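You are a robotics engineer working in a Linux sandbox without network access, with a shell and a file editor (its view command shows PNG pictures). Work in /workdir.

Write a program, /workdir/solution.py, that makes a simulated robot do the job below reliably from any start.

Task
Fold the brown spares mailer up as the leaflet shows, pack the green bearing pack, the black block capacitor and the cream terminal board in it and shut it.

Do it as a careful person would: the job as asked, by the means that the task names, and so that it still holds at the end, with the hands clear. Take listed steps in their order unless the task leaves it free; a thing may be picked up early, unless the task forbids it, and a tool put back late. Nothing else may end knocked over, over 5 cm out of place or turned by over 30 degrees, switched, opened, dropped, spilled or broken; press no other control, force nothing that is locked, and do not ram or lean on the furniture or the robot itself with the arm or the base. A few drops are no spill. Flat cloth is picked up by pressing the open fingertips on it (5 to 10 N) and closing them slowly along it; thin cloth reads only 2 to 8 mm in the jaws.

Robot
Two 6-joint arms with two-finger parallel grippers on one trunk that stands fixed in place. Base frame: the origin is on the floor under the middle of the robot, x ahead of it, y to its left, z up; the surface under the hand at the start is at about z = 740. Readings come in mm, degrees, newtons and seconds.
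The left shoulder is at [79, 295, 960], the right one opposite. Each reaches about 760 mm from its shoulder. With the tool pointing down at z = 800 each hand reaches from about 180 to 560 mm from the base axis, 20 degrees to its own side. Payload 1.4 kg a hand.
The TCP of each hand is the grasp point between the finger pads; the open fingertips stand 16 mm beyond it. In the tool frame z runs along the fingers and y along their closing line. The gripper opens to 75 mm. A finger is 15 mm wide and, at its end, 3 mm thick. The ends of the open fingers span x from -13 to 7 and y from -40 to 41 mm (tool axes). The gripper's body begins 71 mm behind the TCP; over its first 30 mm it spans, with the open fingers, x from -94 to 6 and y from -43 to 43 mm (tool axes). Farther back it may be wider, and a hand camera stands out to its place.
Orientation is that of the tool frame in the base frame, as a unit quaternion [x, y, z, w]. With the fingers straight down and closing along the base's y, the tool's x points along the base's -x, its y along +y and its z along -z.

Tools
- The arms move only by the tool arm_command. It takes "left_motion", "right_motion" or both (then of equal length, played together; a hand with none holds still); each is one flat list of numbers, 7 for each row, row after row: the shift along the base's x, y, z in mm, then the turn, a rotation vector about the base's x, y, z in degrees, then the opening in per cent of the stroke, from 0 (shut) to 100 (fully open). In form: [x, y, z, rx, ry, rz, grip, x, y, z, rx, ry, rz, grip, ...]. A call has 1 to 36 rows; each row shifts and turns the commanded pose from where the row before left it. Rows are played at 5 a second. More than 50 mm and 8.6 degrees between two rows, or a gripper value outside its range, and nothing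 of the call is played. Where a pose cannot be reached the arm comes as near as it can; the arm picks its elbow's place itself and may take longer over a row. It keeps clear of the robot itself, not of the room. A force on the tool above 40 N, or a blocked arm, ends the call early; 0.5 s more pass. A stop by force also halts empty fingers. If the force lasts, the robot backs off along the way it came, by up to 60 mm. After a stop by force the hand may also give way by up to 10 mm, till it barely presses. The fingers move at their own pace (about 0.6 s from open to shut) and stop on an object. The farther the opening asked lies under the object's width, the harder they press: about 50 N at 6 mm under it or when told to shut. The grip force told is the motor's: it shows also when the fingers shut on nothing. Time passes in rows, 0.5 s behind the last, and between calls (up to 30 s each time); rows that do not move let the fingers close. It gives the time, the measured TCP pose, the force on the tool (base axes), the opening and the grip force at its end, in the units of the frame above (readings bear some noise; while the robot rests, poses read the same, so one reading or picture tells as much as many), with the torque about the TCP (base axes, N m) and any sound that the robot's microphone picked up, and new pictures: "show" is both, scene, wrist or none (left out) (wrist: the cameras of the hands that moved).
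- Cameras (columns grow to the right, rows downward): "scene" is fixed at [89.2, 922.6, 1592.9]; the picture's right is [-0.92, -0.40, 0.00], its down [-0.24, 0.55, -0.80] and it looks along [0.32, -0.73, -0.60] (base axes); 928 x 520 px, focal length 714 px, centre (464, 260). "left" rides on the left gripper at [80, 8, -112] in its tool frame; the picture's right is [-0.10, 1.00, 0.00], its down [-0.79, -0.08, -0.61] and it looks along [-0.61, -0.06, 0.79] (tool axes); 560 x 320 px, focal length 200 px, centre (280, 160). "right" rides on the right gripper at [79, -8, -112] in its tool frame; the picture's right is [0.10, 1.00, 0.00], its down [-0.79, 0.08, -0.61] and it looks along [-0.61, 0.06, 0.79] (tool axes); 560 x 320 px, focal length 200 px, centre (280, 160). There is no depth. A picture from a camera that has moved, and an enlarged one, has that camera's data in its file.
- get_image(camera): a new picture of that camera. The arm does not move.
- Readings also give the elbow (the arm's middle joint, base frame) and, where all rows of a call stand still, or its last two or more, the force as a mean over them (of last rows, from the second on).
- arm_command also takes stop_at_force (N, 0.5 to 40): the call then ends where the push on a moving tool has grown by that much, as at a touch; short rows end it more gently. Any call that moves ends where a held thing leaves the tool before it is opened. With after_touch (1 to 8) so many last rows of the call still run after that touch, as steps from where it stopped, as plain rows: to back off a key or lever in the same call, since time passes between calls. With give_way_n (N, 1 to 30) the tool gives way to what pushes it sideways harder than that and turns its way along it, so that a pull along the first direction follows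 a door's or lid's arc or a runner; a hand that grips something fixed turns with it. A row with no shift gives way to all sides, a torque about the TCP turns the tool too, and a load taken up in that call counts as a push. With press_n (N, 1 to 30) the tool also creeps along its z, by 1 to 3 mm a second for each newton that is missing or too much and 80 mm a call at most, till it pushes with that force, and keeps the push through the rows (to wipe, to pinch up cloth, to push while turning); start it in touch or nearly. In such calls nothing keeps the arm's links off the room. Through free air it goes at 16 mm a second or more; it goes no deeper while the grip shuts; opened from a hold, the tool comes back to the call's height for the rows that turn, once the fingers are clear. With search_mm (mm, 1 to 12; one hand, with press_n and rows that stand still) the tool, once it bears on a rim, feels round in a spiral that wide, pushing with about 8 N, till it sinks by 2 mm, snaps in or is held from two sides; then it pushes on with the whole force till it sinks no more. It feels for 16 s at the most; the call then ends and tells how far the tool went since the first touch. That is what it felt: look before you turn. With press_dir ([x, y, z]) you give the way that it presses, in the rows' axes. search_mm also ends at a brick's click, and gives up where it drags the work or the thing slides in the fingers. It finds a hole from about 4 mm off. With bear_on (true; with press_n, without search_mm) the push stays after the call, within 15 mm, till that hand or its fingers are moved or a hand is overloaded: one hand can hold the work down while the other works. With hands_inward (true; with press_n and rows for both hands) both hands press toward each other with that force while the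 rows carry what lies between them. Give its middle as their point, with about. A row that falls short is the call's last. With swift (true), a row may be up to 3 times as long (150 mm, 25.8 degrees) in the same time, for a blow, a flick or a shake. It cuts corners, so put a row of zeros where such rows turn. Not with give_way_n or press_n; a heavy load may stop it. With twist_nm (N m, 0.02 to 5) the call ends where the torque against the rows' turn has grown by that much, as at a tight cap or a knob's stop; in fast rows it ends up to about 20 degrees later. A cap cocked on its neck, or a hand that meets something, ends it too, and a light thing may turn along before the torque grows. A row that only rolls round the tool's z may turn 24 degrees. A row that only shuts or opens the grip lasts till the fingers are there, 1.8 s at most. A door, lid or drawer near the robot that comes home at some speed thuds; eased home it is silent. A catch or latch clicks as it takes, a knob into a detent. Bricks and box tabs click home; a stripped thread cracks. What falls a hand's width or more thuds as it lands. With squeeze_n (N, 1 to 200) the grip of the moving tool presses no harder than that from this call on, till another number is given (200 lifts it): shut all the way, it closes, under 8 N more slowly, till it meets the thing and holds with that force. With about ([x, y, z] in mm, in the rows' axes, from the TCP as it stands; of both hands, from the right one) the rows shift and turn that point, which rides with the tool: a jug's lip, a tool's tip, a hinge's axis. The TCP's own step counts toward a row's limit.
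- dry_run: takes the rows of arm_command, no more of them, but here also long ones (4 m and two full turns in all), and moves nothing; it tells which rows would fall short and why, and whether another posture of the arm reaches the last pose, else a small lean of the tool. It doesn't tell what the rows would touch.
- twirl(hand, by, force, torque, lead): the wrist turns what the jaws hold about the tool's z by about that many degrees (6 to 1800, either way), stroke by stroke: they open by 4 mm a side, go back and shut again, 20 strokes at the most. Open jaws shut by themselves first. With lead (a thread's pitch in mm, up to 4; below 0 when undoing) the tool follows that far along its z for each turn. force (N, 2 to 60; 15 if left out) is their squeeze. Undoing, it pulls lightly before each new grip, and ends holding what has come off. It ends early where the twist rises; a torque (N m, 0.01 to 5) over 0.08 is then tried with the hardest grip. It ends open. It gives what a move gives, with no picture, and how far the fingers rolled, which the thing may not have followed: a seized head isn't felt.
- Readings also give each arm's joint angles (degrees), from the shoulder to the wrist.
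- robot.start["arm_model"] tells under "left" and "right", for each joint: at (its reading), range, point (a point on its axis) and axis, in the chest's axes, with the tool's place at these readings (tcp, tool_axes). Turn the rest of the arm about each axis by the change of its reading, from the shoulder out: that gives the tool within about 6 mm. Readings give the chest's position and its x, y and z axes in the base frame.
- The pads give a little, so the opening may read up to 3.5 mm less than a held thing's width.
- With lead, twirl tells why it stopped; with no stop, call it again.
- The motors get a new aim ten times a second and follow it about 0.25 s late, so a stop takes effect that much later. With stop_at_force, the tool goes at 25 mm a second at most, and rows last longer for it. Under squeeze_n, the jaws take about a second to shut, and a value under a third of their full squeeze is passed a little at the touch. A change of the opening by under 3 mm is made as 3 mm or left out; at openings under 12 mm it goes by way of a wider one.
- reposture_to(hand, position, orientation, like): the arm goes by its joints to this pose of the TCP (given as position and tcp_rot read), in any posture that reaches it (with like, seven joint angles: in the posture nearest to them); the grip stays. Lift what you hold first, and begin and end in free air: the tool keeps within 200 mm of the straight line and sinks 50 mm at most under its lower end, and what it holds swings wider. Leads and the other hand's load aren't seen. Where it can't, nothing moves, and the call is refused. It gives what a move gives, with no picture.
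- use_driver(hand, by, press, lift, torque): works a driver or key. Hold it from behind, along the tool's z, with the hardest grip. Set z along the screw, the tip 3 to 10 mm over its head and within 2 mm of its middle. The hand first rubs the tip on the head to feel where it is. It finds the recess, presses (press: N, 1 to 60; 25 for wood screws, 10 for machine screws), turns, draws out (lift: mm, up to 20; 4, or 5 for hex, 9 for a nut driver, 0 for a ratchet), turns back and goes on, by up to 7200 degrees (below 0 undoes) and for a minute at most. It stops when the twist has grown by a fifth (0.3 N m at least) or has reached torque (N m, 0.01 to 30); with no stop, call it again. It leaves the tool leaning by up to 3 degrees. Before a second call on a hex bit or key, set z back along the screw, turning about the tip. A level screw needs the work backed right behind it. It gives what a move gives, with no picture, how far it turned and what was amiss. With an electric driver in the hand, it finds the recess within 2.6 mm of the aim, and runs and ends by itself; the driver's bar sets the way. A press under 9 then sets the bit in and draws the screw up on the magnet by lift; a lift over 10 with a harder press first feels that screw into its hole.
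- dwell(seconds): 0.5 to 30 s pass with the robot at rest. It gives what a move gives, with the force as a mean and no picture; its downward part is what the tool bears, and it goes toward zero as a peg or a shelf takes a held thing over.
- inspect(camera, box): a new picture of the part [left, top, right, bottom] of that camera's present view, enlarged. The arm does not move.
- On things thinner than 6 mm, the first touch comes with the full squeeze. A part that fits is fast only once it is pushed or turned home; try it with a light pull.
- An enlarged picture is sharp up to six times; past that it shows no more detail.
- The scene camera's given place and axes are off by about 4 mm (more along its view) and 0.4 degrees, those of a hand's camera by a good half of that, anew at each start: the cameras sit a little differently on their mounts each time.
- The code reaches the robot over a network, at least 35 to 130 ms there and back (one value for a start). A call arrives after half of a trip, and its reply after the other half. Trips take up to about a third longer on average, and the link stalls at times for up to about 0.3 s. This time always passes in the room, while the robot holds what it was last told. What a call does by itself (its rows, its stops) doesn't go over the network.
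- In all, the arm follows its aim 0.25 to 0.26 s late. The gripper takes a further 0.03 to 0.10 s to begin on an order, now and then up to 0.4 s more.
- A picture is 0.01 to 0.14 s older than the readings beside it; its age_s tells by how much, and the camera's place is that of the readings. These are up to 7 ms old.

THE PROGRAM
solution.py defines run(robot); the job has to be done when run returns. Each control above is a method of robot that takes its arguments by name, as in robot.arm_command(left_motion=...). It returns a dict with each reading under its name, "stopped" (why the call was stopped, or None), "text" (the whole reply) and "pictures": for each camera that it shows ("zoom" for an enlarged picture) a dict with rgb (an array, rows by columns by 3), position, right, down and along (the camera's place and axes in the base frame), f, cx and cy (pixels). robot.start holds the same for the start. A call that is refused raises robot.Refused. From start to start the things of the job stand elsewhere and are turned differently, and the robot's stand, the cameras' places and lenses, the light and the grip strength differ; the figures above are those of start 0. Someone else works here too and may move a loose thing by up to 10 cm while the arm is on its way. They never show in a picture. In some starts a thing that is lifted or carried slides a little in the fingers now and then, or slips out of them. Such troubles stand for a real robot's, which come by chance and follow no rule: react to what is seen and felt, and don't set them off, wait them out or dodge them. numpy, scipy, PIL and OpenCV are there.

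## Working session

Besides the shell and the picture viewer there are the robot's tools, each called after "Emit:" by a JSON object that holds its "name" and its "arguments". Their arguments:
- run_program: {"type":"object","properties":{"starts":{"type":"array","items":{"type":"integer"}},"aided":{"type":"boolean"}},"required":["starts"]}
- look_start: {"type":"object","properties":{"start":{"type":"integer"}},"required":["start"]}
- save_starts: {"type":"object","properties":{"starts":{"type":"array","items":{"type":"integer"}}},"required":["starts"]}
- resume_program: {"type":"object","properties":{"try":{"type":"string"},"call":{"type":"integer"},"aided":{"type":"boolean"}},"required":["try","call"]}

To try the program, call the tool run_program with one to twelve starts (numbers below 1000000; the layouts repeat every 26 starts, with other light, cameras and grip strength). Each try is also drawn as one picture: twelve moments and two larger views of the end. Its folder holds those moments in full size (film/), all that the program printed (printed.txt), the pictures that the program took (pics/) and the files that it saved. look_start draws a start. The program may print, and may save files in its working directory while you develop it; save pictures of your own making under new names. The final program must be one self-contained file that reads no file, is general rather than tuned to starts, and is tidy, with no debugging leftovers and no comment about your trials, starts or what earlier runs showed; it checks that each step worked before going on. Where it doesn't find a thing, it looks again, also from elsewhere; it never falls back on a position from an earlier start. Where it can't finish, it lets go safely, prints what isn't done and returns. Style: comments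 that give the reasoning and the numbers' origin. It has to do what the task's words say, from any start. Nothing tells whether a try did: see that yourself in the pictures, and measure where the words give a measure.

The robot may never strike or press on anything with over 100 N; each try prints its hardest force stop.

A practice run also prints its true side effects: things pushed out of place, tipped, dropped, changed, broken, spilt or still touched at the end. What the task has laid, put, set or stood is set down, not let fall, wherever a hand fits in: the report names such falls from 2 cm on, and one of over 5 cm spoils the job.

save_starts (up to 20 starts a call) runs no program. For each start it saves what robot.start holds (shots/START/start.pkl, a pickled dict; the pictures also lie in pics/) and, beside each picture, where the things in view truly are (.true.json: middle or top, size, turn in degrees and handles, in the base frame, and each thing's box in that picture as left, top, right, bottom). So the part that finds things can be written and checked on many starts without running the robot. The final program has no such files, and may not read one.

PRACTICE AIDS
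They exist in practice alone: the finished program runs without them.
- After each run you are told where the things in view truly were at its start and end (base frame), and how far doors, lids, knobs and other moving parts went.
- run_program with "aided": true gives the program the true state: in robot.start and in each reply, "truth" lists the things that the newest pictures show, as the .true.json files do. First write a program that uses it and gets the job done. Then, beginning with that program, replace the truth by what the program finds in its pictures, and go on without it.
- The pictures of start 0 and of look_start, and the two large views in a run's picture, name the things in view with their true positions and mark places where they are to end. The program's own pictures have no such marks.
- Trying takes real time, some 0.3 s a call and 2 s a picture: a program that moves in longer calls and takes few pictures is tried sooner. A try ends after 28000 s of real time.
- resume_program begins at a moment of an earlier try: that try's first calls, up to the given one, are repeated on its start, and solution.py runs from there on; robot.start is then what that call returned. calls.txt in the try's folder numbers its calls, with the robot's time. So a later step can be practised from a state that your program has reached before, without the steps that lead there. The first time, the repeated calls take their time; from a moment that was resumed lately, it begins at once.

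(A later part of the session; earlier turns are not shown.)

```bash
cd /workdir; cat src/a_base.py src/b_arm.py src/c_mailer.py
```

```text
"""Fold the spares mailer as its leaflet shows, pack the three parts and shut it.

Units are mm, degrees and newtons. The mailer's own frame has its origin on the table under the
middle of the base panel, x to the right, y toward the lid and z up.
"""
import copy
import re
from contextlib import suppress
from itertools import product

import cv2
import numpy as np
from scipy.optimize import least_squares, lsq_linear
from scipy.spatial.transform import Rotation

X, Y, Z = np.eye(3)
TABLE = 740.0
CARD = 3.0

# Hues as (log red/green, log green/blue), less the table's, which takes out a camera's colour cast,
# and how far pixels of that hue scatter about it.
BARE = (0.02, 0), (0.22, 0.11)
BROWN = (0.51, 0.17), (0.2, 0.17)
GREEN = (-0.3, 0.3), (0.4, 0.2)
PALE_GREEN = (0, 0.14), (0.22, 0.1)
GREY = (0.32, -0.08), (0.2, 0.11)
CREAM = (0.35, 0.05), (0.16, 0.1)
BRASS = (0.55, 0.65), (0.25, 0.45)


class Stuck(Exception):
    """A step can't be completed."""


def unit(v):
    return np.asarray(v, float) / np.linalg.norm(v)


def cos(angle):
    return np.cos(np.radians(angle))


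def sin(angle):
    return np.sin(np.radians(angle))


def wrap(angle, period=360):
    return (angle + period / 2) % period - period / 2


def heading(angle):
    """A way in the table's plane as a complex number, as places in that plane often are here."""
    return np.exp(1j * np.radians(angle))


def turn(axis, angle):
    """Matrix of a turn about a unit axis."""
    x, y, z = axis
    cross = np.array([[0, -z, y], [z, 0, -x], [-y, x, 0]])
    return np.eye(3) + sin(angle) * cross + (1 - cos(angle)) * cross @ cross


def rotvec(matrix):
    return Rotation.from_matrix(matrix).as_rotvec(degrees=True)


def spin(vector):
    return Rotation.from_rotvec(vector, degrees=True).as_matrix()


def attitude(along, camera):
    """Tool axes with the fingers pointing `along` and the camera's side (the fingers' straight
    edge, tool x) as near to `camera` as that allows."""
    z = unit(along)
    y = unit(np.cross(z, camera))
    return np.column_stack([np.cross(y, z), y, z])


def camera_axes(picture):
    given = np.column_stack([picture["right"], picture["down"], picture["along"]])
    return Rotation.from_matrix(given).as_matrix()

# ------------------------------------------------------------------------------------- the arms

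JOINTS = [0, 1, 3, 4, 5, 6]     # the readings list a seventh joint, which is fixed
TIP = np.array([0, 0, 16.0])    # the fingertips' middle, from the TCP
OPEN = 75.0
# Each joint is a spring toward its aim, in N m per radian, and lags by its friction, in degrees
# when it moves down or up its range. Both were identified from aims against readings.
STIFFNESS = np.array([80, 80, 80, 10, 10, 10.0])
FRICTION = np.array([[-0.45, -1.65, -0.75, -1.1, -0.8, -0.8], [0.45, 1.15, 0.85, 0.8, 0.8, 0.8]])
# What the motors' readings don't show, identified with the hand cameras: a link trails its motor by
# the gear's play, and sags by so many degrees for each 100 mm of lever that the hand's weight has.
PLAY = np.array([0.15, 0.05, 0.04, 0.09, 0.08, 0.07])
SAG = np.array([0, 0.12, 0.13, 0.39, 0.70, 0.27])
HAND_MIDDLE = np.array([-35, 0, -95.0])
# A finger's outline in the tool's axes, from its tip: its back edge (its straight edge is at x = 5),
# its thickness and z. Measured on pictures, like the gripper's body and the camera's cube.
FINGER = [(-8, 2.5, 0), (-33, 7, -31), (-61, 18, -59), (-95, 23, -69), (-95, 23, -80)]
BODY = np.array([(x, y, z) for x in (-97, 4) for y in (-43, 43) for z in (-117, -87)])
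CAMERA = np.array([(x, y, z) for x in (70, 96) for y in (-20, 20) for z in (-147, -121)])
WRIST = np.array([(x, y, z) for x in (-75, -15) for y in (-30, 30) for z in range(-260, -116, 24)])
STAND = (180, 880)      # the front and the top of the plate that carries the arms, with 10 mm to spare


def fingers(gap, margin=0):
    return [np.array([(x, side * y, z + margin) for back, thick, z in FINGER for x in (back - margin, 5 + margin)
                      for y in (gap / 2 - margin, gap / 2 + thick + margin)]) for side in (-1, 1)]


class OutOfReach(Stuck):
    pass


class Stopped(Stuck):
    pass


def lowest(axes):
    """How far the lowest corner of the shut fingertips lies below their middle."""
    return -min(axes[2] @ [x, y, 0] for x in (-8, 5) for y in (-2.5, 2.5))


class Arm:
    """One arm: its kinematics, its calibration and the rows that it has yet to play.

    All poses are those of the fingertips' middle. The joints are soft, so a pose is turned into
    joint angles, the lag of friction and the give under a wanted push are added to these, and the
    pose that this gives is what the robot is told.
    """

    def __init__(self, start, name):
        self.name = name
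        self.side = 1 if name == "right" else -1
        model = start["arm_model"][name]
        chest = np.array([0, 0, round(start["chest position"][2], -1)])
        self.at = np.array(model["at"])[JOINTS]
        self.low, self.high = np.array(model["range"])[JOINTS].T + [[1], [-1]]
        self.points = np.array(model["point"])[JOINTS] + chest
        self.axes = np.array([unit(model["axis"][j]) for j in JOINTS])
        self.tcp = np.array(model["tcp"]) + chest
        self.tool = Rotation.from_matrix(np.array(model["tool_axes"]).T).as_matrix()
        self.offset = np.zeros(6)       # true joint angles less their readings
        self.shift = np.zeros(3)        # true place of the arm's foot less the model's
        self.tilt = np.zeros(2)         # true turn of the foot about x and y
        self.mount = np.zeros(6)        # true place and turn of the camera, in its own axes
        self.friction = FRICTION.copy()
        self.gap, self.heading = OPEN, np.zeros(6)
        self.source = None      # the pose in which it took up the part that it holds
        self.read(start)
        self.restart()
        (p, axes, _), picture = self.chain(self.told, TIP), start["pictures"][name]
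        self.lens = axes.T @ (picture["position"] - p), axes.T @ camera_axes(picture)

    def restart(self):
        """Take the measured posture as the commanded one."""
        self.sent, self.heading = self.told, np.zeros(6)
        self.cancel()

    def cancel(self):
        """Drop the queued rows."""
        self.aim, self.wanted, self.push, self.rows = self.sent, self.q, np.zeros(6), []

    def read(self, reply):
        """Joint angles are told to 0.1 degree; the TCP's position (0.1 mm) sharpens them."""
        q = np.array(reply[self.name + "_joint angles"])[JOINTS]
        p, _, jacobian = self.chain(q)
        system = np.vstack([np.eye(6) / 0.04, np.radians(jacobian[:3]) / 0.1])
        miss = np.r_[np.zeros(6), (reply[self.name + "_position"] - p) / 0.1]
        self.told = q + np.linalg.lstsq(system, miss, rcond=None)[0]
        self.q = self.told - PLAY * self.heading
        self.opening = reply[self.name + "_finger_gap"]

    def chain(self, q, point=np.zeros(3)):
        """Position, axes and Jacobian of a point of the tool in the robot's own model."""
        axes, origin = np.eye(3), np.zeros(3)
        pivots, lines = [], []
        for pivot, axis, angle in zip(self.points, self.axes, q - self.at):
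            pivots.append(axes @ pivot + origin)
            lines.append(axes @ axis)
            axes = axes @ turn(axis, angle)
            origin = pivots[-1] - axes @ pivot
        p = axes @ (self.tcp + self.tool @ point) + origin
        lines = np.array(lines)
        return p, axes @ self.tool, np.vstack([np.cross(lines, p - pivots).T, lines.T])

    def true_chain(self, q):
        """The fingertips' position, axes and Jacobian with all the arm's errors allowed for."""
        lever = -self.chain(q, HAND_MIDDLE)[2][2]
        p, axes, jacobian = self.chain(q + self.offset + SAG * lever / 100, TIP)
        foot, tilt = self.points[0], turn(X, self.tilt[0]) @ turn(Y, self.tilt[1])
        return foot + self.shift + tilt @ (p - foot), tilt @ axes, jacobian

    def pose(self, q=None):
        """Where the fingertips truly are in this posture (the present one if none)."""
        return self.true_chain(self.q if q is None else q)[:2]

    def camera(self, q=None):
        """The true place and axes of this hand's camera."""
        (p, axes), (place, lens) = self.pose(q), self.lens
        return p + axes @ (place + lens @ self.mount[:3]), axes @ lens @ spin(self.mount[3:])

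    def hand(self):
        """The fingers and the gripper's body as they stand now, each by its corners."""
        p, axes = self.pose()
        return [p + solid @ axes.T for solid in (*fingers(self.opening, 1.5), BODY, WRIST)]

    def solve(self, p, axes, q=None, spare=2, lax=12):
        """The posture in which the fingertips truly have this pose, or None. Every joint keeps some
        degrees to spare for friction and pushing; to that end the hand may lean by `lax` degrees."""
        if q is None:
            out = p - self.points[0]
            q = np.array([np.degrees(np.arctan2(out[1], out[0])), 30, 90, 45, 90, 0.0])
        low, high, weight = self.low + spare, self.high - spare, np.repeat([1, 25], 3)
        low[2] = 26 + spare     # the elbow is straight at 14 degrees, and can't be steered near there
        for count in range(30):
            here, now, jacobian = self.true_chain(q)
            miss = np.r_[p - here, np.radians(rotvec(axes @ now.T))]
            system = np.vstack([jacobian * weight[:, None], (1 + count / 2) * np.eye(6)]) * np.pi / 180
            bounds = np.clip([low - q, high - q], [[-25], [-24]], [[24], [25]])
            step = lsq_linear(system, np.r_[weight * miss, np.zeros(6)], bounds, "bvls").x
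            if np.abs(step).max() < 0.02:
                break
            q = q + step
        return q if np.linalg.norm(miss[:3]) < 1 and np.degrees(np.linalg.norm(miss[3:])) < lax else None

    def reaches(self, p, axes, spare=4):
        """Whether the hand takes just this pose with ease, and is clear of the robot's stand in it."""
        hand = p + np.vstack([BODY, CAMERA, WRIST]) @ axes.T
        if (hand[:, [0, 2]] < STAND).all(1).any():
            return False
        return self.solve(p, axes, spare=spare, lax=0.5) is not None

    def give(self, q, push):
        """How far the aim must lead the joints for a force and moment (N mm) at the fingertips."""
        jacobian = self.chain(q + self.offset, TIP)[2]
        return np.degrees(jacobian.T @ push / 1000 / STIFFNESS)

    def firmest(self):
        """The hardest push down in the posture last queued. Where the joints trail their aims by
        13 degrees in all, the robot stops the arm as blocked; a quarter less is safe."""
        return 9.8 / np.linalg.norm(self.give(self.wanted, np.r_[Z, 0, 0, 0]))

    def digs(self, p, axes, way):
        """How much the arm's give lowers fingertips that are dragged this way along the table, for
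        each mm that the same force would press them down. Near 1 they jam."""
        q = self.solve(p, axes)
        down = self.chain(q + self.offset, TIP)[2][2]
        return (down @ self.give(q, np.r_[way, 0, 0, 0])) / (down @ self.give(q, np.r_[Z, 0, 0, 0]))

    def step(self, q, push):
        """Queue one posture; a joint that moves is led by its friction."""
        change = q - self.wanted
        moves = np.abs(change) > np.where(np.sign(change) == self.heading, 0, 0.15)
        self.heading = np.where(moves, np.sign(change), self.heading)
        self.wanted = np.where(moves, q, self.wanted)
        lag = np.where(self.heading > 0, self.friction[1], self.friction[0]) * (self.heading != 0)
        self.push = push
        self.command(self.wanted + lag + self.give(q, push))

    def split(self, first, last, gap):
        """The rows from one aim to the next, within a row's limits of 50 mm and 8.6 degrees."""
        (p0, axes0, _), (p1, axes1, _) = self.chain(first), self.chain(last)
        size = max(np.linalg.norm(p1 - p0) / 46, np.linalg.norm(rotvec(axes1 @ axes0.T)) / 8)
        return [(between, gap) for between in np.linspace(first, last, int(size) + 2)[1:]]

    def command(self, aim):
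        aim = np.clip(aim, self.low, self.high)
        self.rows += self.split(self.aim, aim, self.gap)
        self.aim = aim

    def motion(self, count):
        """The next rows in the robot's form: shifts and turns from the last commanded pose."""
        flat = []
        for aim, gap in self.wait(count - len(self.rows)).rows[:count]:
            (p0, axes0, _), (p1, axes1, _) = self.chain(self.sent), self.chain(aim)
            flat += [*(p1 - p0), *rotvec(axes1 @ axes0.T), np.clip(gap / OPEN, 0, 1) * 100]
            self.sent = aim
        return [float(v) for v in flat]

    def resume(self):
        """Lead from the measured posture back to the queued rows."""
        self.sent = self.told
        self.rows[:1] = self.split(self.told, *(self.rows or [(self.aim, self.gap)])[0])

    def to(self, p=None, axes=None, gap=None, push=(0, 0, 0), speed=120, by=0):
        """Queue a straight move to a pose (or `by` a shift), ending with that push."""
        p0, axes0 = self.pose(self.wanted)
        p = (p0 if p is None else p) + by
        twist = np.zeros(3) if axes is None else rotvec(axes @ axes0.T)
        push0, push = self.push, np.r_[push, 0, 0, 0][:6]
        self.gap = self.gap if gap is None else gap
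        count = 1 + int(max(np.linalg.norm(p - p0) * 5 / speed, np.linalg.norm(twist) / 7,
                            np.linalg.norm((push - push0)[:3]) / 4))
        for part in np.arange(1, count + 1) / count:
            q = self.solve(p0 + (p - p0) * part, spin(twist * part) @ axes0, self.wanted)
            if q is None:
                raise OutOfReach(f"the {self.name} hand can't reach {np.round(p)}")
            self.step(q, push0 + (push - push0) * part)
        return self

    def swing(self, p, axes, gap=None):
        """Queue a move by the joints, for free air: it never runs into a joint's limit."""
        goal = self.solve(p, axes)
        if goal is None:
            raise OutOfReach(f"the {self.name} hand can't reach {np.round(p)}")
        return self.posture(goal, gap)

    def posture(self, goal, gap=None):
        """Queue a move to these joint angles that doesn't dip on its way."""
        self.gap = self.gap if gap is None else gap
        (p0, axes0), (p, axes) = self.pose(self.wanted), self.pose(np.array(goal))
        count = 1 + int(max(np.linalg.norm(p - p0) / 40, np.linalg.norm(rotvec(axes @ axes0.T)) / 7,
                            np.abs(goal - self.wanted).max() / 9))
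        for q, height in zip(np.linspace(self.wanted, goal, count + 1)[1:],
                             np.linspace(p0[2], p[2], count + 1)[1:]):
            here, now = self.pose(q)
            raised = self.solve(np.r_[here[:2], height], now, q) if here[2] < height - 3 else None
            self.step(q if raised is None else raised, np.zeros(6))
        return self

    def back(self, distance, gap=None):
        """Queue a move back along the fingers."""
        return self.to(by=-distance * self.pose(self.wanted)[1][:, 2], gap=gap)

    def wait(self, rows=1, gap=None):
        self.gap = self.gap if gap is None else gap
        self.rows += [(self.aim, self.gap)] * rows
        return self

    def across(self):
        """How far the fingertips, as last queued, are beyond the line 60 mm short of the middle."""
        return self.side * self.pose(self.wanted)[0][1] + 60

    def miss(self):
        return self.pose(self.wanted)[0] - self.pose()[0]

    def learn_friction(self):
        """At the end of a move in free air a joint's lag is its friction."""
        for joint in np.flatnonzero(self.heading):
            way = self.heading[joint]
            lag = way * np.clip(way * (self.aim[joint] - self.q[joint]), 0.1, 2.8)
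            self.friction[int(way > 0), joint] += 0.3 * (lag - self.friction[int(way > 0), joint])

    def correct(self):
        """Queue a nudge against what the fingertips miss. The shoulder and elbow stick most, so
        the lighter joints take the larger share; each one that moves is led by its friction."""
        give = self.give(self.wanted, self.push)
        lag = self.aim - self.q - give
        jacobian = np.radians(self.chain(self.q + self.offset, TIP)[2][:3])
        share = np.array([1, 0.25, 0.5, 1, 1, 0.3])
        shared = jacobian * share
        step = 0.5 * (self.wanted - self.q)
        step += share * np.linalg.solve(shared.T @ shared + 0.05 * np.eye(6),
                                        shared.T @ (self.miss() - jacobian @ step))
        moves = np.abs(step) * np.linalg.norm(jacobian, axis=0) > 0.35
        lead = np.where(step > 0, self.friction[1], self.friction[0])
        loaded = (np.sign(step) == np.sign(lag)) & (np.abs(lag) > 0.8 * np.abs(lead))
        self.heading = np.where(moves, np.sign(step), self.heading)
        self.command(np.where(moves, self.q + step + np.where(loaded, lag, 0.85 * lead) + give,
                              self.aim))


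class Rig:
    """Both arms, and the calls that play their queued rows."""

    def __init__(self, robot):
        self.robot = robot
        self.left, self.right = Arm(robot.start, "left"), Arm(robot.start, "right")
        self.arms = (self.left, self.right)
        self.reply = robot.start
        self.clicks = 0
        self.astray = False     # whether a commanded pose may differ from the one that was sent

    def other(self, arm):
        return self.left if arm is self.right else self.right

    def take(self, reply):
        self.reply = reply
        self.clicks += sum(line.count("click") for line in reply["text"].splitlines() if "heard" in line)
        for arm in self.arms:
            arm.read(reply)
        return reply

    def meet(self):
        """Let the arm with fewer queued rows wait for the other."""
        count = max(len(arm.rows) for arm in self.arms)
        for arm in self.arms:
            arm.wait(count - len(arm.rows))

    def play(self, **options):
        """Play the queued rows of both arms together, 36 to a call.

        Card that slides between the open jaws counts as a held thing lost. Such a stop drops
        the commanded poses of both arms, so they are taken up again and the rest is played.
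        """
        while busy := [arm for arm in self.arms if arm.rows]:
            count = min(36, max(len(arm.rows) for arm in busy))
            motions = {arm.name + "_motion": arm.motion(count) for arm in busy}
            stop = self.take(self.robot.arm_command(**motions, **options))["stopped"]
            self.astray |= bool(stop)
            if stop and "left the tool" not in stop:
                for arm in self.arms:
                    arm.restart()
                raise Stopped(stop)
            row = re.search(r"row (\d+)", stop or "")
            for arm in self.arms:
                del arm.rows[:int(row[1]) - 1 if row else count]
                if stop:
                    arm.resume()
            short = re.findall(r"short by ([\d.]+) mm and ([\d.]+) degrees", self.reply["text"])
            if any(float(way) > 2 or float(angle) > 1 for way, angle in short):
                self.astray = True
                raise Stopped("an arm fell short of its pose")

    def regain(self, posture):
        """After a stop, go to a posture by the robot's own planner: that sets the commanded poses
        anew. Where it finds no way, the measured poses stand in for them till the next time."""
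        with suppress(self.robot.Refused):
            for arm in sorted(self.arms, key=Arm.across, reverse=True) if self.astray else ():
                p, axes, _ = arm.chain(np.array(posture))
                self.take(self.robot.reposture_to(
                    hand=arm.name, position=p.tolist(), like=np.insert(posture, 2, 0).tolist(),
                    orientation=Rotation.from_matrix(axes).as_quat().tolist()))
                arm.sent, arm.heading = np.array(posture, float), np.zeros(6)
                arm.cancel()
            self.astray = False

    def settle(self, arm, within=1.5, tries=3):
        """Play the rows and bring this hand, which is in free air, to where it is wanted."""
        self.play()
        arm.learn_friction()
        for _ in range(tries):
            if np.linalg.norm(arm.miss()) < within:
                break
            arm.correct()
            self.play()


# ----------------------------------------------------------------------------------- the mailer

# The die-cut, measured on pictures of the flat blank. Creases, from the middle of the base:
WALL, EAR, OUTER, TOP, INNER, LID, WING, TUCK = 56.5, 85.0, 88.4, 146.3, 153.1, 114.5, 77.0, 224.0
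EAR_END, INNER_END = 137.3, 209.0
INSIDE = 80.0       # from the middle to a finished side wall
CENTROID = 47j      # of its area
LUGS = 9.0          # how far they stand out of the capacitor
SIDES = {1: "right ", -1: "left "}


def die_cut():
    """Each panel, parents first: its parent, a point and the direction of its crease (folding up
    is positive) and its outline, anticlockwise on the flat blank."""
    def both(half):
        return half + [(-x, y) for x, y in reversed(half)]

    panels = {
        "base": (None, (0, 0), (1, 0), both([(OUTER, -WALL), (OUTER, WALL)])),
        "front wall": ("base", (0, -WALL), (-1, 0),
                       both([(0, -103.8), (7.4, -106.9), (10.5, -114.3), (EAR, -114.3), (EAR, -WALL)])),
        "back wall": ("base", (0, WALL), (1, 0), both([(EAR, WALL), (EAR, LID)])),
        "lid": ("back wall", (0, LID), (1, 0), both([(WING, LID), (WING, TUCK)])),
        "tuck": ("lid", (0, TUCK), (1, 0), both([(72.3, TUCK), (72.3, 254), (70.6, 262.4),
                                                 (65.9, 269.6), (58.7, 274.3), (50.3, 276)])),
    }
    ear = [(EAR, 60), (133.3, 60), (EAR_END, 64), (EAR_END, 96.4), (112.5, 110.4), (EAR, 112.4)]
    right = {
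        "front ear": ("front wall", EAR, [(x, -y) for x, y in reversed(ear)]),
        "back ear": ("back wall", EAR, ear),
        "outer wall": ("base", OUTER, [(OUTER, -57.9), (TOP, -57.9), (TOP, 57.9), (OUTER, 57.9)]),
        "wall top": ("outer wall", TOP, [(TOP, -54), (INNER, -54), (INNER, 54), (TOP, 54)]),
        "inner wall": ("wall top", INNER,
                       [(INNER, -54), (INNER_END, -50.8), (INNER_END, 50.8), (INNER, 54)]),
        "lid wing": ("lid", WING, [(WING, 117.3), (85, 118.8), (93, 122.5), (101, 128.5), (109, 138),
                                   (125.8, 163.5), (125.8, 200.5), (WING, 217.5)]),
    }
    for side, prefix in SIDES.items():
        for name, (parent, crease, outline) in right.items():
            panels[prefix + name] = (prefix + parent if parent in right else parent,
                                     (side * crease, 0), (0, -side),
                                     [(side * x, y) for x, y in outline[::side]])
    return {name: (parent, np.array([*point, 0.0]), np.array([*axis, 0.0]),
                   np.array([(x, y, 0.0) for x, y in outline]))
            for name, (parent, point, axis, outline) in panels.items()}


PANELS = die_cut()


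class Frame:
    """The mailer's frame as one hand sees it: x runs out to that hand's side, so one description
    of a move serves both hands."""

    def __init__(self, centre, yaw, side=1):
        self.origin = np.array([*centre, TABLE])
        self.axes = turn(Z, yaw) * [side, 1, 1]

    def at(self, x, y, z):
        return self.origin + self.axes @ [x, y, z]

    def way(self, x, y, z):
        return self.axes @ [x, y, z]

    def aim(self, along, camera):
        return attitude(self.way(*along), self.way(*camera))


class Mailer:
    """Where the mailer lies and how far each crease is folded."""

    def __init__(self, centre, yaw):
        self.centre, self.yaw = np.array(centre, float), yaw
        self.angles = dict.fromkeys(PANELS, 0.0)

    def but(self, angles, move=(0, 0, 0)):
        """A copy with other angles at these creases, moved along x and y and turned."""
        other = Mailer(self.centre + move[:2], self.yaw + move[2])
        other.angles = self.angles | angles
        return other

    def frame(self, arm):
        return Frame(self.centre, self.yaw, arm.side)

    def placed(self):
        """Axes and origins that carry each panel from the flat die-cut to where it is."""
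        poses = {None: (turn(Z, self.yaw), np.array([*self.centre, TABLE + CARD / 2]))}
        for name, (parent, point, axis, _) in PANELS.items():
            axes, origin = poses[parent]
            folded = axes @ turn(axis, self.angles[name])
            poses[name] = folded, origin + (axes - folded) @ point
        return [np.array(column) for column in zip(*list(poses.values())[1:])]


def corners(size, x=0, y=0, z=0):
    """Those of a cuboid of this size, with the middle of its underside at x, y, z."""
    return np.array([(i, j, k) for i in (-0.5, 0.5) for j in (-0.5, 0.5) for k in (0, 1)]) * size + [x, y, z]


class Part:
    """A thing to pack: its length, width and height, the cuboids that it is made of, its hues and
    where it lies."""

    def __init__(self, name, size, solids, period, hues, gaps, bleed):
        self.name, self.size, self.solids = name, np.array(size, float), solids
        self.period = period    # the turn after which it looks the same
        self.hues = hues
        self.gaps = gaps        # the width of the marks on it that have other hues
        self.bleed = bleed      # pixels by which its hues spread beyond its outline
        self.centre, self.yaw, self.floor = None, 0.0, TABLE


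def the_parts():
    """Sizes and hues were measured on pictures. Two lugs stand out of the capacitor's side, and the
    board's brass studs, too thin to count, stand 7 mm over its slab."""
    lugs = [corners((5, LUGS, 2), x, 16.5, 12) for x in (-14, 14)]
    return [Part("green bearing pack", (50, 50, 18), [corners((50, 50, 18))], 90,
                 [GREEN, PALE_GREEN], 26, 1.6),
            Part("black block capacitor", (47, 42, 21), [corners((47, 33, 21), y=-LUGS / 2), *lugs],
                 360, [GREY], 0, 0.2),
            Part("cream terminal board", (56, 36, 23), [corners((56, 36, 16))], 180,
                 [CREAM, BRASS], 30, 1.2)]
```

```bash
cd /workdir; cat src/d_sight.py
```

```text
# --------------------------------------------------------------------------------------- seeing

EDGE_BIAS = 0.35    # pixels by which bright card seems to stand out over the dark table


class View:
    """A picture, and the place and axes (right, down, along) of the camera that took it.

    `slack` is how far off these may be, in mm and degrees, and `cast` the table's hue in this
    camera. The `hidden` solids, each given by its corners, are blacked out.
    """

    def __init__(self, picture, position, axes, slack, cast=None, hidden=()):
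        self.position, self.axes, self.slack = np.array(position, float), axes, slack
        self.f, self.middle = picture["f"], np.array([picture["cx"], picture["cy"]])
        rgb = cv2.GaussianBlur(picture["rgb"].astype(np.float32), (0, 0), 0.7) + 4
        self.size = np.array(rgb.shape[1::-1])
        self.shown = np.ones(rgb.shape[:2], np.float32)
        for solid in hidden:
            if self.local(solid)[:, 2].min() > 10:
                cv2.fillConvexPoly(self.shown, cv2.convexHull(np.int32(self.project(solid))), 0)
        self.light = rgb.mean(2) * self.shown
        self.tint = rgb @ np.float32([1.25, -0.5, -0.5])
        hue = -np.diff(np.log(cv2.GaussianBlur(rgb, (0, 0), 1)), axis=2)
        if cast is None:
            # The greenest of what lies before the robot is the table. Its sheen pales that hue by
            # up to 0.15, so the card, which is matt, then puts the cast right.
            pixels = self.project(table_grid(10, (350, 620), (-370, 370)))
            hues = self.read(hue, pixels)[self.read(self.shown, pixels) > 0.9]
            cast = np.median(hues[hues[:, 0] < np.percentile(hues[:, 0], 10) + 0.12], axis=0)
            card = hues[np.linalg.norm(hues - cast - BROWN[0], axis=1) < 0.18]
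            cast = np.float32(np.median(card, axis=0) - BROWN[0]) if len(card) > 30 else cast
        self.cast, self.hue = cast, hue - cast
        self.card, self.table = self.like(*BROWN), self.like(*BARE)
        self.coarse = cv2.resize(self.card - np.maximum(self.table, 0.3 * (self.shown - self.card)), None,
                                 fx=0.25, fy=0.25, interpolation=cv2.INTER_AREA)

    def like(self, hue, spread):
        """From 1 for pixels of that hue to 0 for those farther from it than the spread."""
        distance = np.linalg.norm((self.hue - np.float32(hue)) / np.float32(spread), axis=2)
        return np.clip(3 - 3 * distance, 0, 1) * self.shown

    def local(self, points):
        return (points - self.position) @ self.axes

    def project(self, points):
        local = self.local(points)
        return self.middle + self.f * local[..., :2] / np.maximum(local[..., 2:], 1)

    def rays(self, pixels):
        flat = (pixels - self.middle) / self.f
        return flat @ self.axes[:, :2].T + self.axes[:, 2]

    def read(self, image, pixels):
        """The image's values between its pixels, and 0 outside it."""
        places = np.float32(pixels - 0.5).reshape(len(pixels), -1, 2)
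        values = cv2.remap(image, places, None, cv2.INTER_LINEAR)
        return values.reshape(pixels.shape[:-1] + image.shape[2:])


def table_grid(step, xs=(100, 800), ys=(-560, 600), z=TABLE):
    """Points on a level plane: rows go with x and columns with y."""
    x, y = np.meshgrid(np.arange(*xs, step), np.arange(*ys, step), indexing="ij")
    return np.dstack([x, y, np.full(x.shape, z)])


NAMES = list(PANELS)
PIVOTS, CREASES = (np.array([panel[i] for panel in PANELS.values()]) for i in (1, 2))


def lineage(name):
    return [name] + lineage(PANELS[name][0]) if name else []


def die_cut_samples():
    """A map of the flat die-cut, a pixel to the mm, that holds each panel's number plus one, and
    points every 6 mm round each panel with their outline's direction and their panel's number."""
    sheet, points = np.zeros((600, 600), np.uint8), []
    for number, (*_, outline) in enumerate(PANELS.values()):
        cv2.fillPoly(sheet, [np.int32(np.round(16 * (outline[:, :2] + 299.5)))], number + 1, shift=4)
        for a, b in zip(outline, np.roll(outline, -1, 0)):
            count = int(np.linalg.norm(b - a) / 6)
            points += [(*(a + (b - a) * (i + 0.5) / count), *unit(b - a), number) for i in range(count)]
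    points = np.array(points)
    tabs = (np.abs(points[:, 0]) == INNER_END) & (np.abs(np.abs(points[:, 1]) - 30) < 13)
    return sheet, points[~tabs, :3], points[~tabs, 3:6], points[~tabs, 6].astype(int)


SHEET, RIM_POINTS, RIM_WAYS, RIM_PANELS = die_cut_samples()
MOVED_BY = np.array([[crease in lineage(name) for crease in NAMES] for name in NAMES])


def depths(axes, origins, view, pixels):
    """For each panel and pixel, the depth at which the pixel's ray meets it, or infinity."""
    eye = np.einsum("pij,pi->pj", axes, view.position - origins)[:, None]
    rays = view.rays(pixels) @ axes
    depth = -eye[..., 2] / np.where(rays[..., 2] == 0, 1e-9, rays[..., 2])
    cell = np.clip(eye[..., :2] + depth[..., None] * rays[..., :2] + 300, 0, 599).astype(int)
    met = SHEET[cell[..., 1], cell[..., 0]] == np.arange(1, len(NAMES) + 1)[:, None]
    return np.where(met & (depth > 0), depth, np.inf)


class Edges:
    """The edges of the mailer that a view should show. Cut edges of the card are dark, so what
    shows is the outline of the face that is turned to the camera."""

    def __init__(self, box, view):
        axes, origins = box.placed()
        facing = np.sign(((view.position - origins) * axes[:, :, 2]).sum(1))
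        normals = axes[:, :, 2] * facing[:, None]
        own = RIM_PANELS
        points = np.einsum("pij,pj->pi", axes[own], RIM_POINTS) + origins[own] + normals[own] * CARD / 2
        pixels, depth = view.project(points), view.local(points)[:, 2]
        way = view.project(points + np.einsum("pij,pj->pi", axes[own], RIM_WAYS)) - pixels
        length = np.linalg.norm(way, axis=1) + 1e-9
        outward = way[:, ::-1] * [-1, 1] * (facing[own] / length)[:, None]
        scale = view.f / np.maximum(depth, 1)
        before = depths(axes, origins, view, pixels - outward * scale[:, None])
        beyond = depths(axes, origins, view, pixels + outward * 4 * scale[:, None])
        before[own, np.arange(len(own))] = np.inf
        free = np.isinf(beyond.min(0))
        behind = beyond.argmin(0)
        flush = (~free & ((normals[behind] * normals[own]).sum(1) > cos(25))
                 & (((points - origins[behind]) * normals[behind]).sum(1) < 4))
        shown = ((before.min(0) > depth) & ~flush & (depth > 40) & (length > 0.3 * scale)
                 & (view.read(view.shown, pixels + 4 * outward) > 0.9))
        self.view, self.panels, self.points = view, own[shown], points[shown]
        self.pixels, self.outward, self.free = pixels[shown], outward[shown], free[shown]
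        self.scale = scale[shown]

    def evidence(self, reach):
        """Offsets across each edge, in pixels, and how much the picture there looks like it, from
        0 to 1. Against the table the tint drops by a quarter of the brightness or more; against
        other card only the shade changes."""
        step = max(0.5, reach / 12)
        lag = int(np.ceil(1.2 / step))
        offsets = np.arange(-int(reach / step) - 2 * lag, int(reach / step) + 2 * lag + 1) * step
        pixels = self.pixels[:, None] + self.outward[:, None] * offsets[:, None]
        tint, light, card = (self.view.read(image, pixels)
                             for image in (self.view.tint, self.view.light, self.view.card))
        inner, outer = slice(lag, -3 * lag), slice(3 * lag, -lag)
        level = np.maximum(light[:, inner], light[:, outer]) + 8
        strength = (tint[:, inner] - tint[:, outer]) / level * (light[:, outer] > 1)
        shade = np.abs(light[:, inner] - light[:, outer]) / level * card[:, 4 * lag:]
        strength = np.where(self.free[:, None], strength, np.maximum(strength, 1.2 * shade))
        return offsets[2 * lag:-2 * lag], np.clip(strength, 0, 1) * card[:, :-4 * lag] ** 0.3

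    def matches(self, reach):
        """The offset at which each edge shows, and whether it does."""
        offsets, strength = self.evidence(reach)
        best = np.argmax(strength * np.exp(-0.5 * (offsets / reach) ** 2), axis=1)
        best, each = np.clip(best, 1, len(offsets) - 2), np.arange(len(strength))
        a, b, c = (strength[each, best + i] for i in (-1, 0, 1))
        peak = np.clip(0.5 * (a - c) / np.minimum(a - 2 * b + c, -1e-6), -1, 1)
        return offsets[best] + peak * (offsets[1] - offsets[0]), b > 0.08


def fit(box, views, place, creases, reaches=(12, 8, 6, 4, 3, 2, 2)):
    """Move the model and the cameras till the model's edges lie on those in the pictures.

    `place` (mm, degrees) and `creases` (degrees, by name) say how far each may be expected to
    move. Edges are sought within the `reaches`, in mm. The result is the share
    of each view's edges that were found, and the covariance of all that was fitted.
    """
    slack = np.r_[place[0], place[0], place[1], [creases.get(name, 1e-3) for name in NAMES],
                  np.ravel([[*np.repeat(view.slack, 3), 0.4] for view in views])]
    moved, first = np.zeros(len(slack)), 3 + len(NAMES)
    for reach in reaches:
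        axes, origins = box.placed()
        pivots = np.einsum("pij,pj->pi", axes, PIVOTS) + origins
        lines = np.einsum("pij,pj->pi", axes, CREASES)
        rows, misses, widths, shares = [], [], [], []
        for number, view in enumerate(views):
            edges = Edges(box, view)
            if not len(edges.points):
                shares.append(0)
                continue
            pixels = max(1.5, reach * np.median(edges.scale))
            offset, found = edges.matches(pixels)
            local = view.local(edges.points)
            slope = np.c_[edges.outward, -(edges.outward * local[:, :2]).sum(1) / local[:, 2]]
            world = slope @ view.axes.T
            row = np.zeros((len(local), len(slack)))
            row[:, :2] = world[:, :2]
            row[:, 2] = np.radians(np.cross(edges.points - origins[0], world)[:, 2])
            row[:, 3:first] = MOVED_BY[edges.panels] * np.radians(
                (np.cross(lines, edges.points[:, None] - pivots) * world[:, None]).sum(2))
            row[:, first + 7 * number:][:, :7] = np.c_[-slope, np.radians(np.cross(slope, local)),
                                                       edges.free / edges.scale]
            rows.append(row[found])
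            offset -= edges.free * (EDGE_BIAS + moved[first + 7 * number + 6])
            misses.append((offset / edges.scale)[found])
            widths.append((0.4 * pixels / edges.scale)[found])
            shares.append((found & (np.abs(offset) < 0.6 * pixels))[edges.free].sum())
        if not rows:
            return shares, np.diag(slack ** 2)
        rows, misses, widths = np.vstack(rows), np.concatenate(misses), np.concatenate(widths)
        step = np.zeros(len(slack))
        for _ in range(4):
            # Neighbouring points err alike, so each counts as if twice as uncertain.
            weights = 1 / (2 * widths) ** 2 / (1 + ((misses - rows @ step) / widths) ** 2) ** 2
            normal = (rows.T * weights) @ rows + np.diag(slack ** -2.0)
            step = np.linalg.solve(normal, (rows.T * weights) @ misses - moved / slack ** 2)
        moved += step
        box.centre, box.yaw = box.centre + step[:2], box.yaw + step[2]
        box.angles = {name: box.angles[name] + change for name, change in zip(NAMES, step[3:])}
        for view, change in zip(views, step[first:].reshape(-1, 7)):
            view.position = view.position + view.axes @ change[:3]
            view.axes = view.axes @ spin(change[3:6])
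    return shares, np.linalg.inv(normal)


def cover(box, views):
    """How much card, less table, the views show within the model's silhouette, in square mm."""
    outlines = [outline @ axes.T + origin for axes, origin, (*_, outline) in zip(*box.placed(), PANELS.values())]
    ends, total = np.cumsum([len(outline) for outline in outlines])[:-1], 0
    for view in views:
        mask = np.zeros(view.coarse.shape, np.uint8)
        for outline in np.split(np.int32(4 * view.project(np.vstack(outlines)) - 8), ends):
            cv2.fillPoly(mask, [outline], 1, shift=4)
        total += (view.coarse * mask).sum() * (4 * np.linalg.norm(view.position - [*box.centre, TABLE]) / view.f) ** 2
    return total


def agreement(box, views):
    """How well the model fits. Each point of an edge counts from -0.3, if nothing shows within 4 mm
    of it, to 0.7; card that the silhouette covers counts the same for 6 x 5 mm."""
    total = cover(box, views) / 45
    for view in views:
        edges = Edges(box, view)
        if len(edges.points):
            reach = max(2, 4 * np.median(edges.scale))
            offsets, strength = edges.evidence(reach)
            total += (np.minimum(strength / 0.3, 1) * np.exp(-(offsets / reach) ** 2)).max(1).sum()
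            total -= 0.3 * len(strength)
    return total


def doubtful(box, views):
    """The creases beyond which the views show under 70 % of the edges that they should."""
    shown, found = np.zeros((2, len(NAMES)))
    for view in views:
        edges = Edges(box, view)
        if len(edges.points):
            _, there = edges.matches(max(1.5, 2.5 * np.median(edges.scale)))
            np.add.at(shown, edges.panels, 1)
            np.add.at(found, edges.panels, there)
    return [name for name, part, whole in zip(NAMES, found @ MOVED_BY, shown @ MOVED_BY) if part < 0.7 * whole]


def locate(box, views, worked, free):
    """The mailer near a guess. The model is slid onto the card; the creases that were just `worked`
    are tried at all angles, and so are those of the `free` ones that don't fit; then every edge is
    fitted. Gives the agreement, the share of the outline that was found, and the mailer."""
    for step in (32, 16, 8, 4):
        moves = np.vstack([[0, 0, 0], np.eye(3), -np.eye(3)]) * [step, step, step / 2]
        for _ in range(6):
            box, last = max((box.but({}, move) for move in moves), key=lambda box: cover(box, views)), box
            if box.yaw == last.yaw and (box.centre == last.centre).all():
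                break
    views = [copy.copy(view) for view in views]
    slack = {name: 6 if name in worked else 3 if name in free else 0.3 for name in NAMES[1:]}

    def swung(names):
        """The mailer with the one of these creases turned that fits best, if that gains 5 points."""
        trials = [box] + [box.but({name: angle}) for name in names for angle in range(-36, 135, 6)]
        return trials[np.argmax([agreement(trial, views) + 5 * (trial is box) for trial in trials])]

    fit(box, views, (8, 3), slack, (12, 8, 5))
    for name in worked:
        box = swung([name])
    for _ in range(4):
        fit(box, views, (4, 2), slack, (8, 5, 3))
        box, last = swung([name for name in doubtful(box, views) if name in free]), box
        if box is last:
            break
    found, _ = fit(box, views, (4, 2), slack, (6, 4, 3, 2, 2))
    return agreement(box, views), sum(found) / max(sum(Edges(box, view).free.sum() for view in views), 99), box


def flat_candidates(views, count=3):
    """The likeliest places of the flat blank: card where it would lie, table all round it."""
    step = 6
    grid = table_grid(step, (-50, 950), (-620, 620), TABLE + CARD)
    evidence = sum(view.read(view.card - view.table, view.project(grid)) for view in views)
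    inside = cv2.resize(np.float32(SHEET > 0), None, fx=1 / step, fy=1 / step, interpolation=cv2.INTER_AREA)
    template = 2 * inside - cv2.dilate(inside, np.ones((7, 7)))
    middle, found = (len(inside) - 1) / 2, []
    for yaw in range(0, 360, 4):
        turned = cv2.warpAffine(template, cv2.getRotationMatrix2D((middle, middle), -yaw, 1), template.shape)
        _, score, _, (column, row) = cv2.minMaxLoc(cv2.matchTemplate(evidence, turned.T.copy(), cv2.TM_CCORR))
        found.append((score, yaw, grid[row, column, :2] + middle * step))
    best = []
    for _, yaw, centre in sorted(found, key=lambda candidate: -candidate[0]):
        if all(abs(wrap(yaw - box.yaw)) > 20 for box in best):
            best.append(Mailer(centre, wrap(yaw)))
    return best[:count]


def part_evidence(part, view, grid, step):
    """On a level grid: 1 where the view shows the part's hues, with the gaps that print and brass
    leave in them closed up, and -1 where it shows card or table."""
    pixels = view.project(grid)
    own = view.read(np.max([view.like(*hue) for hue in part.hues], axis=0), pixels)
    own = cv2.morphologyEx(own, cv2.MORPH_CLOSE, disc(part.gaps / step / 2))
    return own - view.read(np.maximum(view.card, view.table), pixels) * (1 - own)


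def disc(radius):
    return cv2.getStructuringElement(cv2.MORPH_ELLIPSE, (2 * round(radius) + 1,) * 2)


def part_candidates(part, views, count=3):
    """The likeliest places of a part: blobs of its hue and size, as many views agree."""
    step = 4
    grid = table_grid(step, z=TABLE + 12)
    radius = step * np.hypot(*np.mgrid[-13:14, -13:14])
    inside, ring = np.float32(radius < 18), np.float32((radius > 40) & (radius < 52))
    votes = 0
    for view in views:
        evidence = part_evidence(part, view, grid, step)
        votes += (np.maximum(cv2.filter2D(evidence, -1, inside / inside.sum()), 0)
                  * np.maximum(cv2.filter2D(-evidence, -1, ring / ring.sum()), 0) ** 2)
    found = []
    for _ in range(count):
        column, row = cv2.minMaxLoc(votes)[3]
        found.append(grid[row, column, :2])
        cv2.circle(votes, (column, row), 12, 0, -1)
    return found


def slopes(image):
    """An image's steepest slope in any channel, as a complex number with its direction doubled, so
    that a step up and a step down along the same line are alike."""
    slope = np.atleast_3d(cv2.Sobel(image, -1, 1, 0) + 1j * cv2.Sobel(image, -1, 0, 1)) / 8
    slope = (slope ** 2).sum(2)
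    return slope / np.sqrt(np.abs(slope) + 1e-9)


def part_template(part, view, place, yaw, level, half=56):
    """What the part would give at that place, on a level grid: its hues and the lines round its
    silhouette and its top."""
    inside, top = np.zeros((2, 2 * half + 1, 2 * half + 1), np.float32)
    for solid in part.solids:
        rays = solid @ turn(Z, yaw).T + place - view.position
        flat = (view.position + rays * (level - view.position[2]) / rays[:, 2:] - place)[:, 1::-1] + half
        cv2.fillConvexPoly(inside, cv2.convexHull(np.int32(16 * flat)), 1, shift=4)
        cv2.fillConvexPoly(top, cv2.convexHull(np.int32(16 * flat[1::2])), 1, shift=4)
    lines = slopes(cv2.GaussianBlur(np.dstack([inside, top]), (0, 0), 1))
    lines /= np.abs(lines).sum()
    inside = cv2.dilate(inside, disc(part.bleed * np.linalg.norm(view.position - place) / view.f))
    ring = cv2.dilate(inside, disc(6)) - inside
    return np.float32(np.dstack([(inside / inside.sum() - ring / ring.sum()) / 2, lines.real, lines.imag]))


def match_part(part, views, guess, floor, reach=20, half=56):
    """Lay the part, as each camera would see it, on the pictures near a guess. Gives the score (up
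    to 1 for its hues and 1 for its edges), the centre and the yaw. Of many views the four nearest
    that show the part's hues there are used; the better half of them makes the score."""
    place, level = np.r_[np.round(guess), floor], floor + 10
    yaws, scores = np.arange(0, part.period, 3), []
    grid = table_grid(1, *(place[:2, None] + [-half - reach, half + reach + 1]), level)
    for view in sorted(views, key=lambda view: np.linalg.norm(view.position - place)):
        evidence = part_evidence(part, view, grid, 1)
        if len(scores) == 4 or np.mean(evidence[half:-half, half:-half] > 0.5) < 0.2:
            continue
        pixels = view.project(grid)
        lines = slopes(np.dstack([np.log(view.read(view.light, pixels) + 4), view.read(view.hue, pixels)]))
        # A step by a fifth counts fully; it is spread over 3 mm, or over 3 pixels where these are larger.
        full = 0.2 / 3 / max(1, np.linalg.norm(view.position - place) / view.f)
        lines /= np.maximum(np.abs(lines), full)
        seen = np.float32(np.dstack([evidence, lines.real, lines.imag]))
        scores.append([cv2.matchTemplate(seen, part_template(part, view, place, yaw, level), cv2.TM_CCORR)
                       for yaw in yaws])
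    if not scores:
        return 0, guess, 0
    total = (np.maximum(scores, 0) ** 2).sum(0)
    best = np.unravel_index(total.argmax(), total.shape)
    each = np.sort([score[best[0]][best[1:]] for score in scores])
    return each[len(each) // 2:].mean(), place[:2] + best[1:] - reach, yaws[best[0]]


def turned_round(view, centre, yaw, floor):
    """Whether the capacitor lies the other way round. Its lugs are small and often hidden, but its
    top has a line of print 5 mm high on their side and one half as high on the other."""
    top = table_grid(0.5, (-19, 19), (-17.5, 9), 21) @ turn(Z, yaw).T + [*centre, floor]
    ink = cv2.morphologyEx(np.log(view.read(view.light, view.project(top)) + 4), cv2.MORPH_TOPHAT, disc(9))
    far, near = np.array_split(np.convolve(ink.mean(0), np.ones(10), "same"), 2)
    return far.max() > 1.2 * near.max()


class Table:
    """The table's front edge, and how much room each place has to the things that stay on it."""
    STEP = 5

    def __init__(self, views, box, parts):
        self.grid = table_grid(self.STEP)
        self.places = self.grid[..., 0] + 1j * self.grid[..., 1]
        votes = 0
        for view in views:
            rays = view.position - self.grid
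            steep = rays[..., 2] > 0.45 * np.linalg.norm(rays, axis=2)      # flat rays land far off
            votes += steep & (view.read(view.table, view.project(self.grid)) > 0.7)
        bare = votes >= 2
        columns = bare.any(0) & (np.abs(self.places[0].imag) < 420)
        self.edge = np.percentile(self.places[bare.argmax(0), 0].real[columns], 25)
        free = bare | (self.places.real < self.edge + 15) | (self.distance(self.under(box)) < 15)
        for part in parts:
            free |= np.abs(self.places - complex(*part.centre)) < 55
        free = cv2.morphologyEx(np.uint8(free), cv2.MORPH_CLOSE, disc(1))
        self.room = self.distance(free == 0)

    def distance(self, taken):
        return self.STEP * cv2.distanceTransform(np.uint8(~taken), cv2.DIST_L2, 5)

    def under(self, box):
        """The places that the flat blank covers."""
        return on_sheet((self.places - complex(*box.centre)) / heading(box.yaw))

    def at(self, values, places):
        cells = (places - self.places[0, 0]) / self.STEP
        return values[np.clip(np.round(cells.real), 0, values.shape[0] - 1).astype(int),
                      np.clip(np.round(cells.imag), 0, values.shape[1] - 1).astype(int)]


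def on_sheet(places):
    return SHEET[tuple(np.clip(part + 300, 0, 599).astype(int) for part in (places.imag, places.real))] > 0
```

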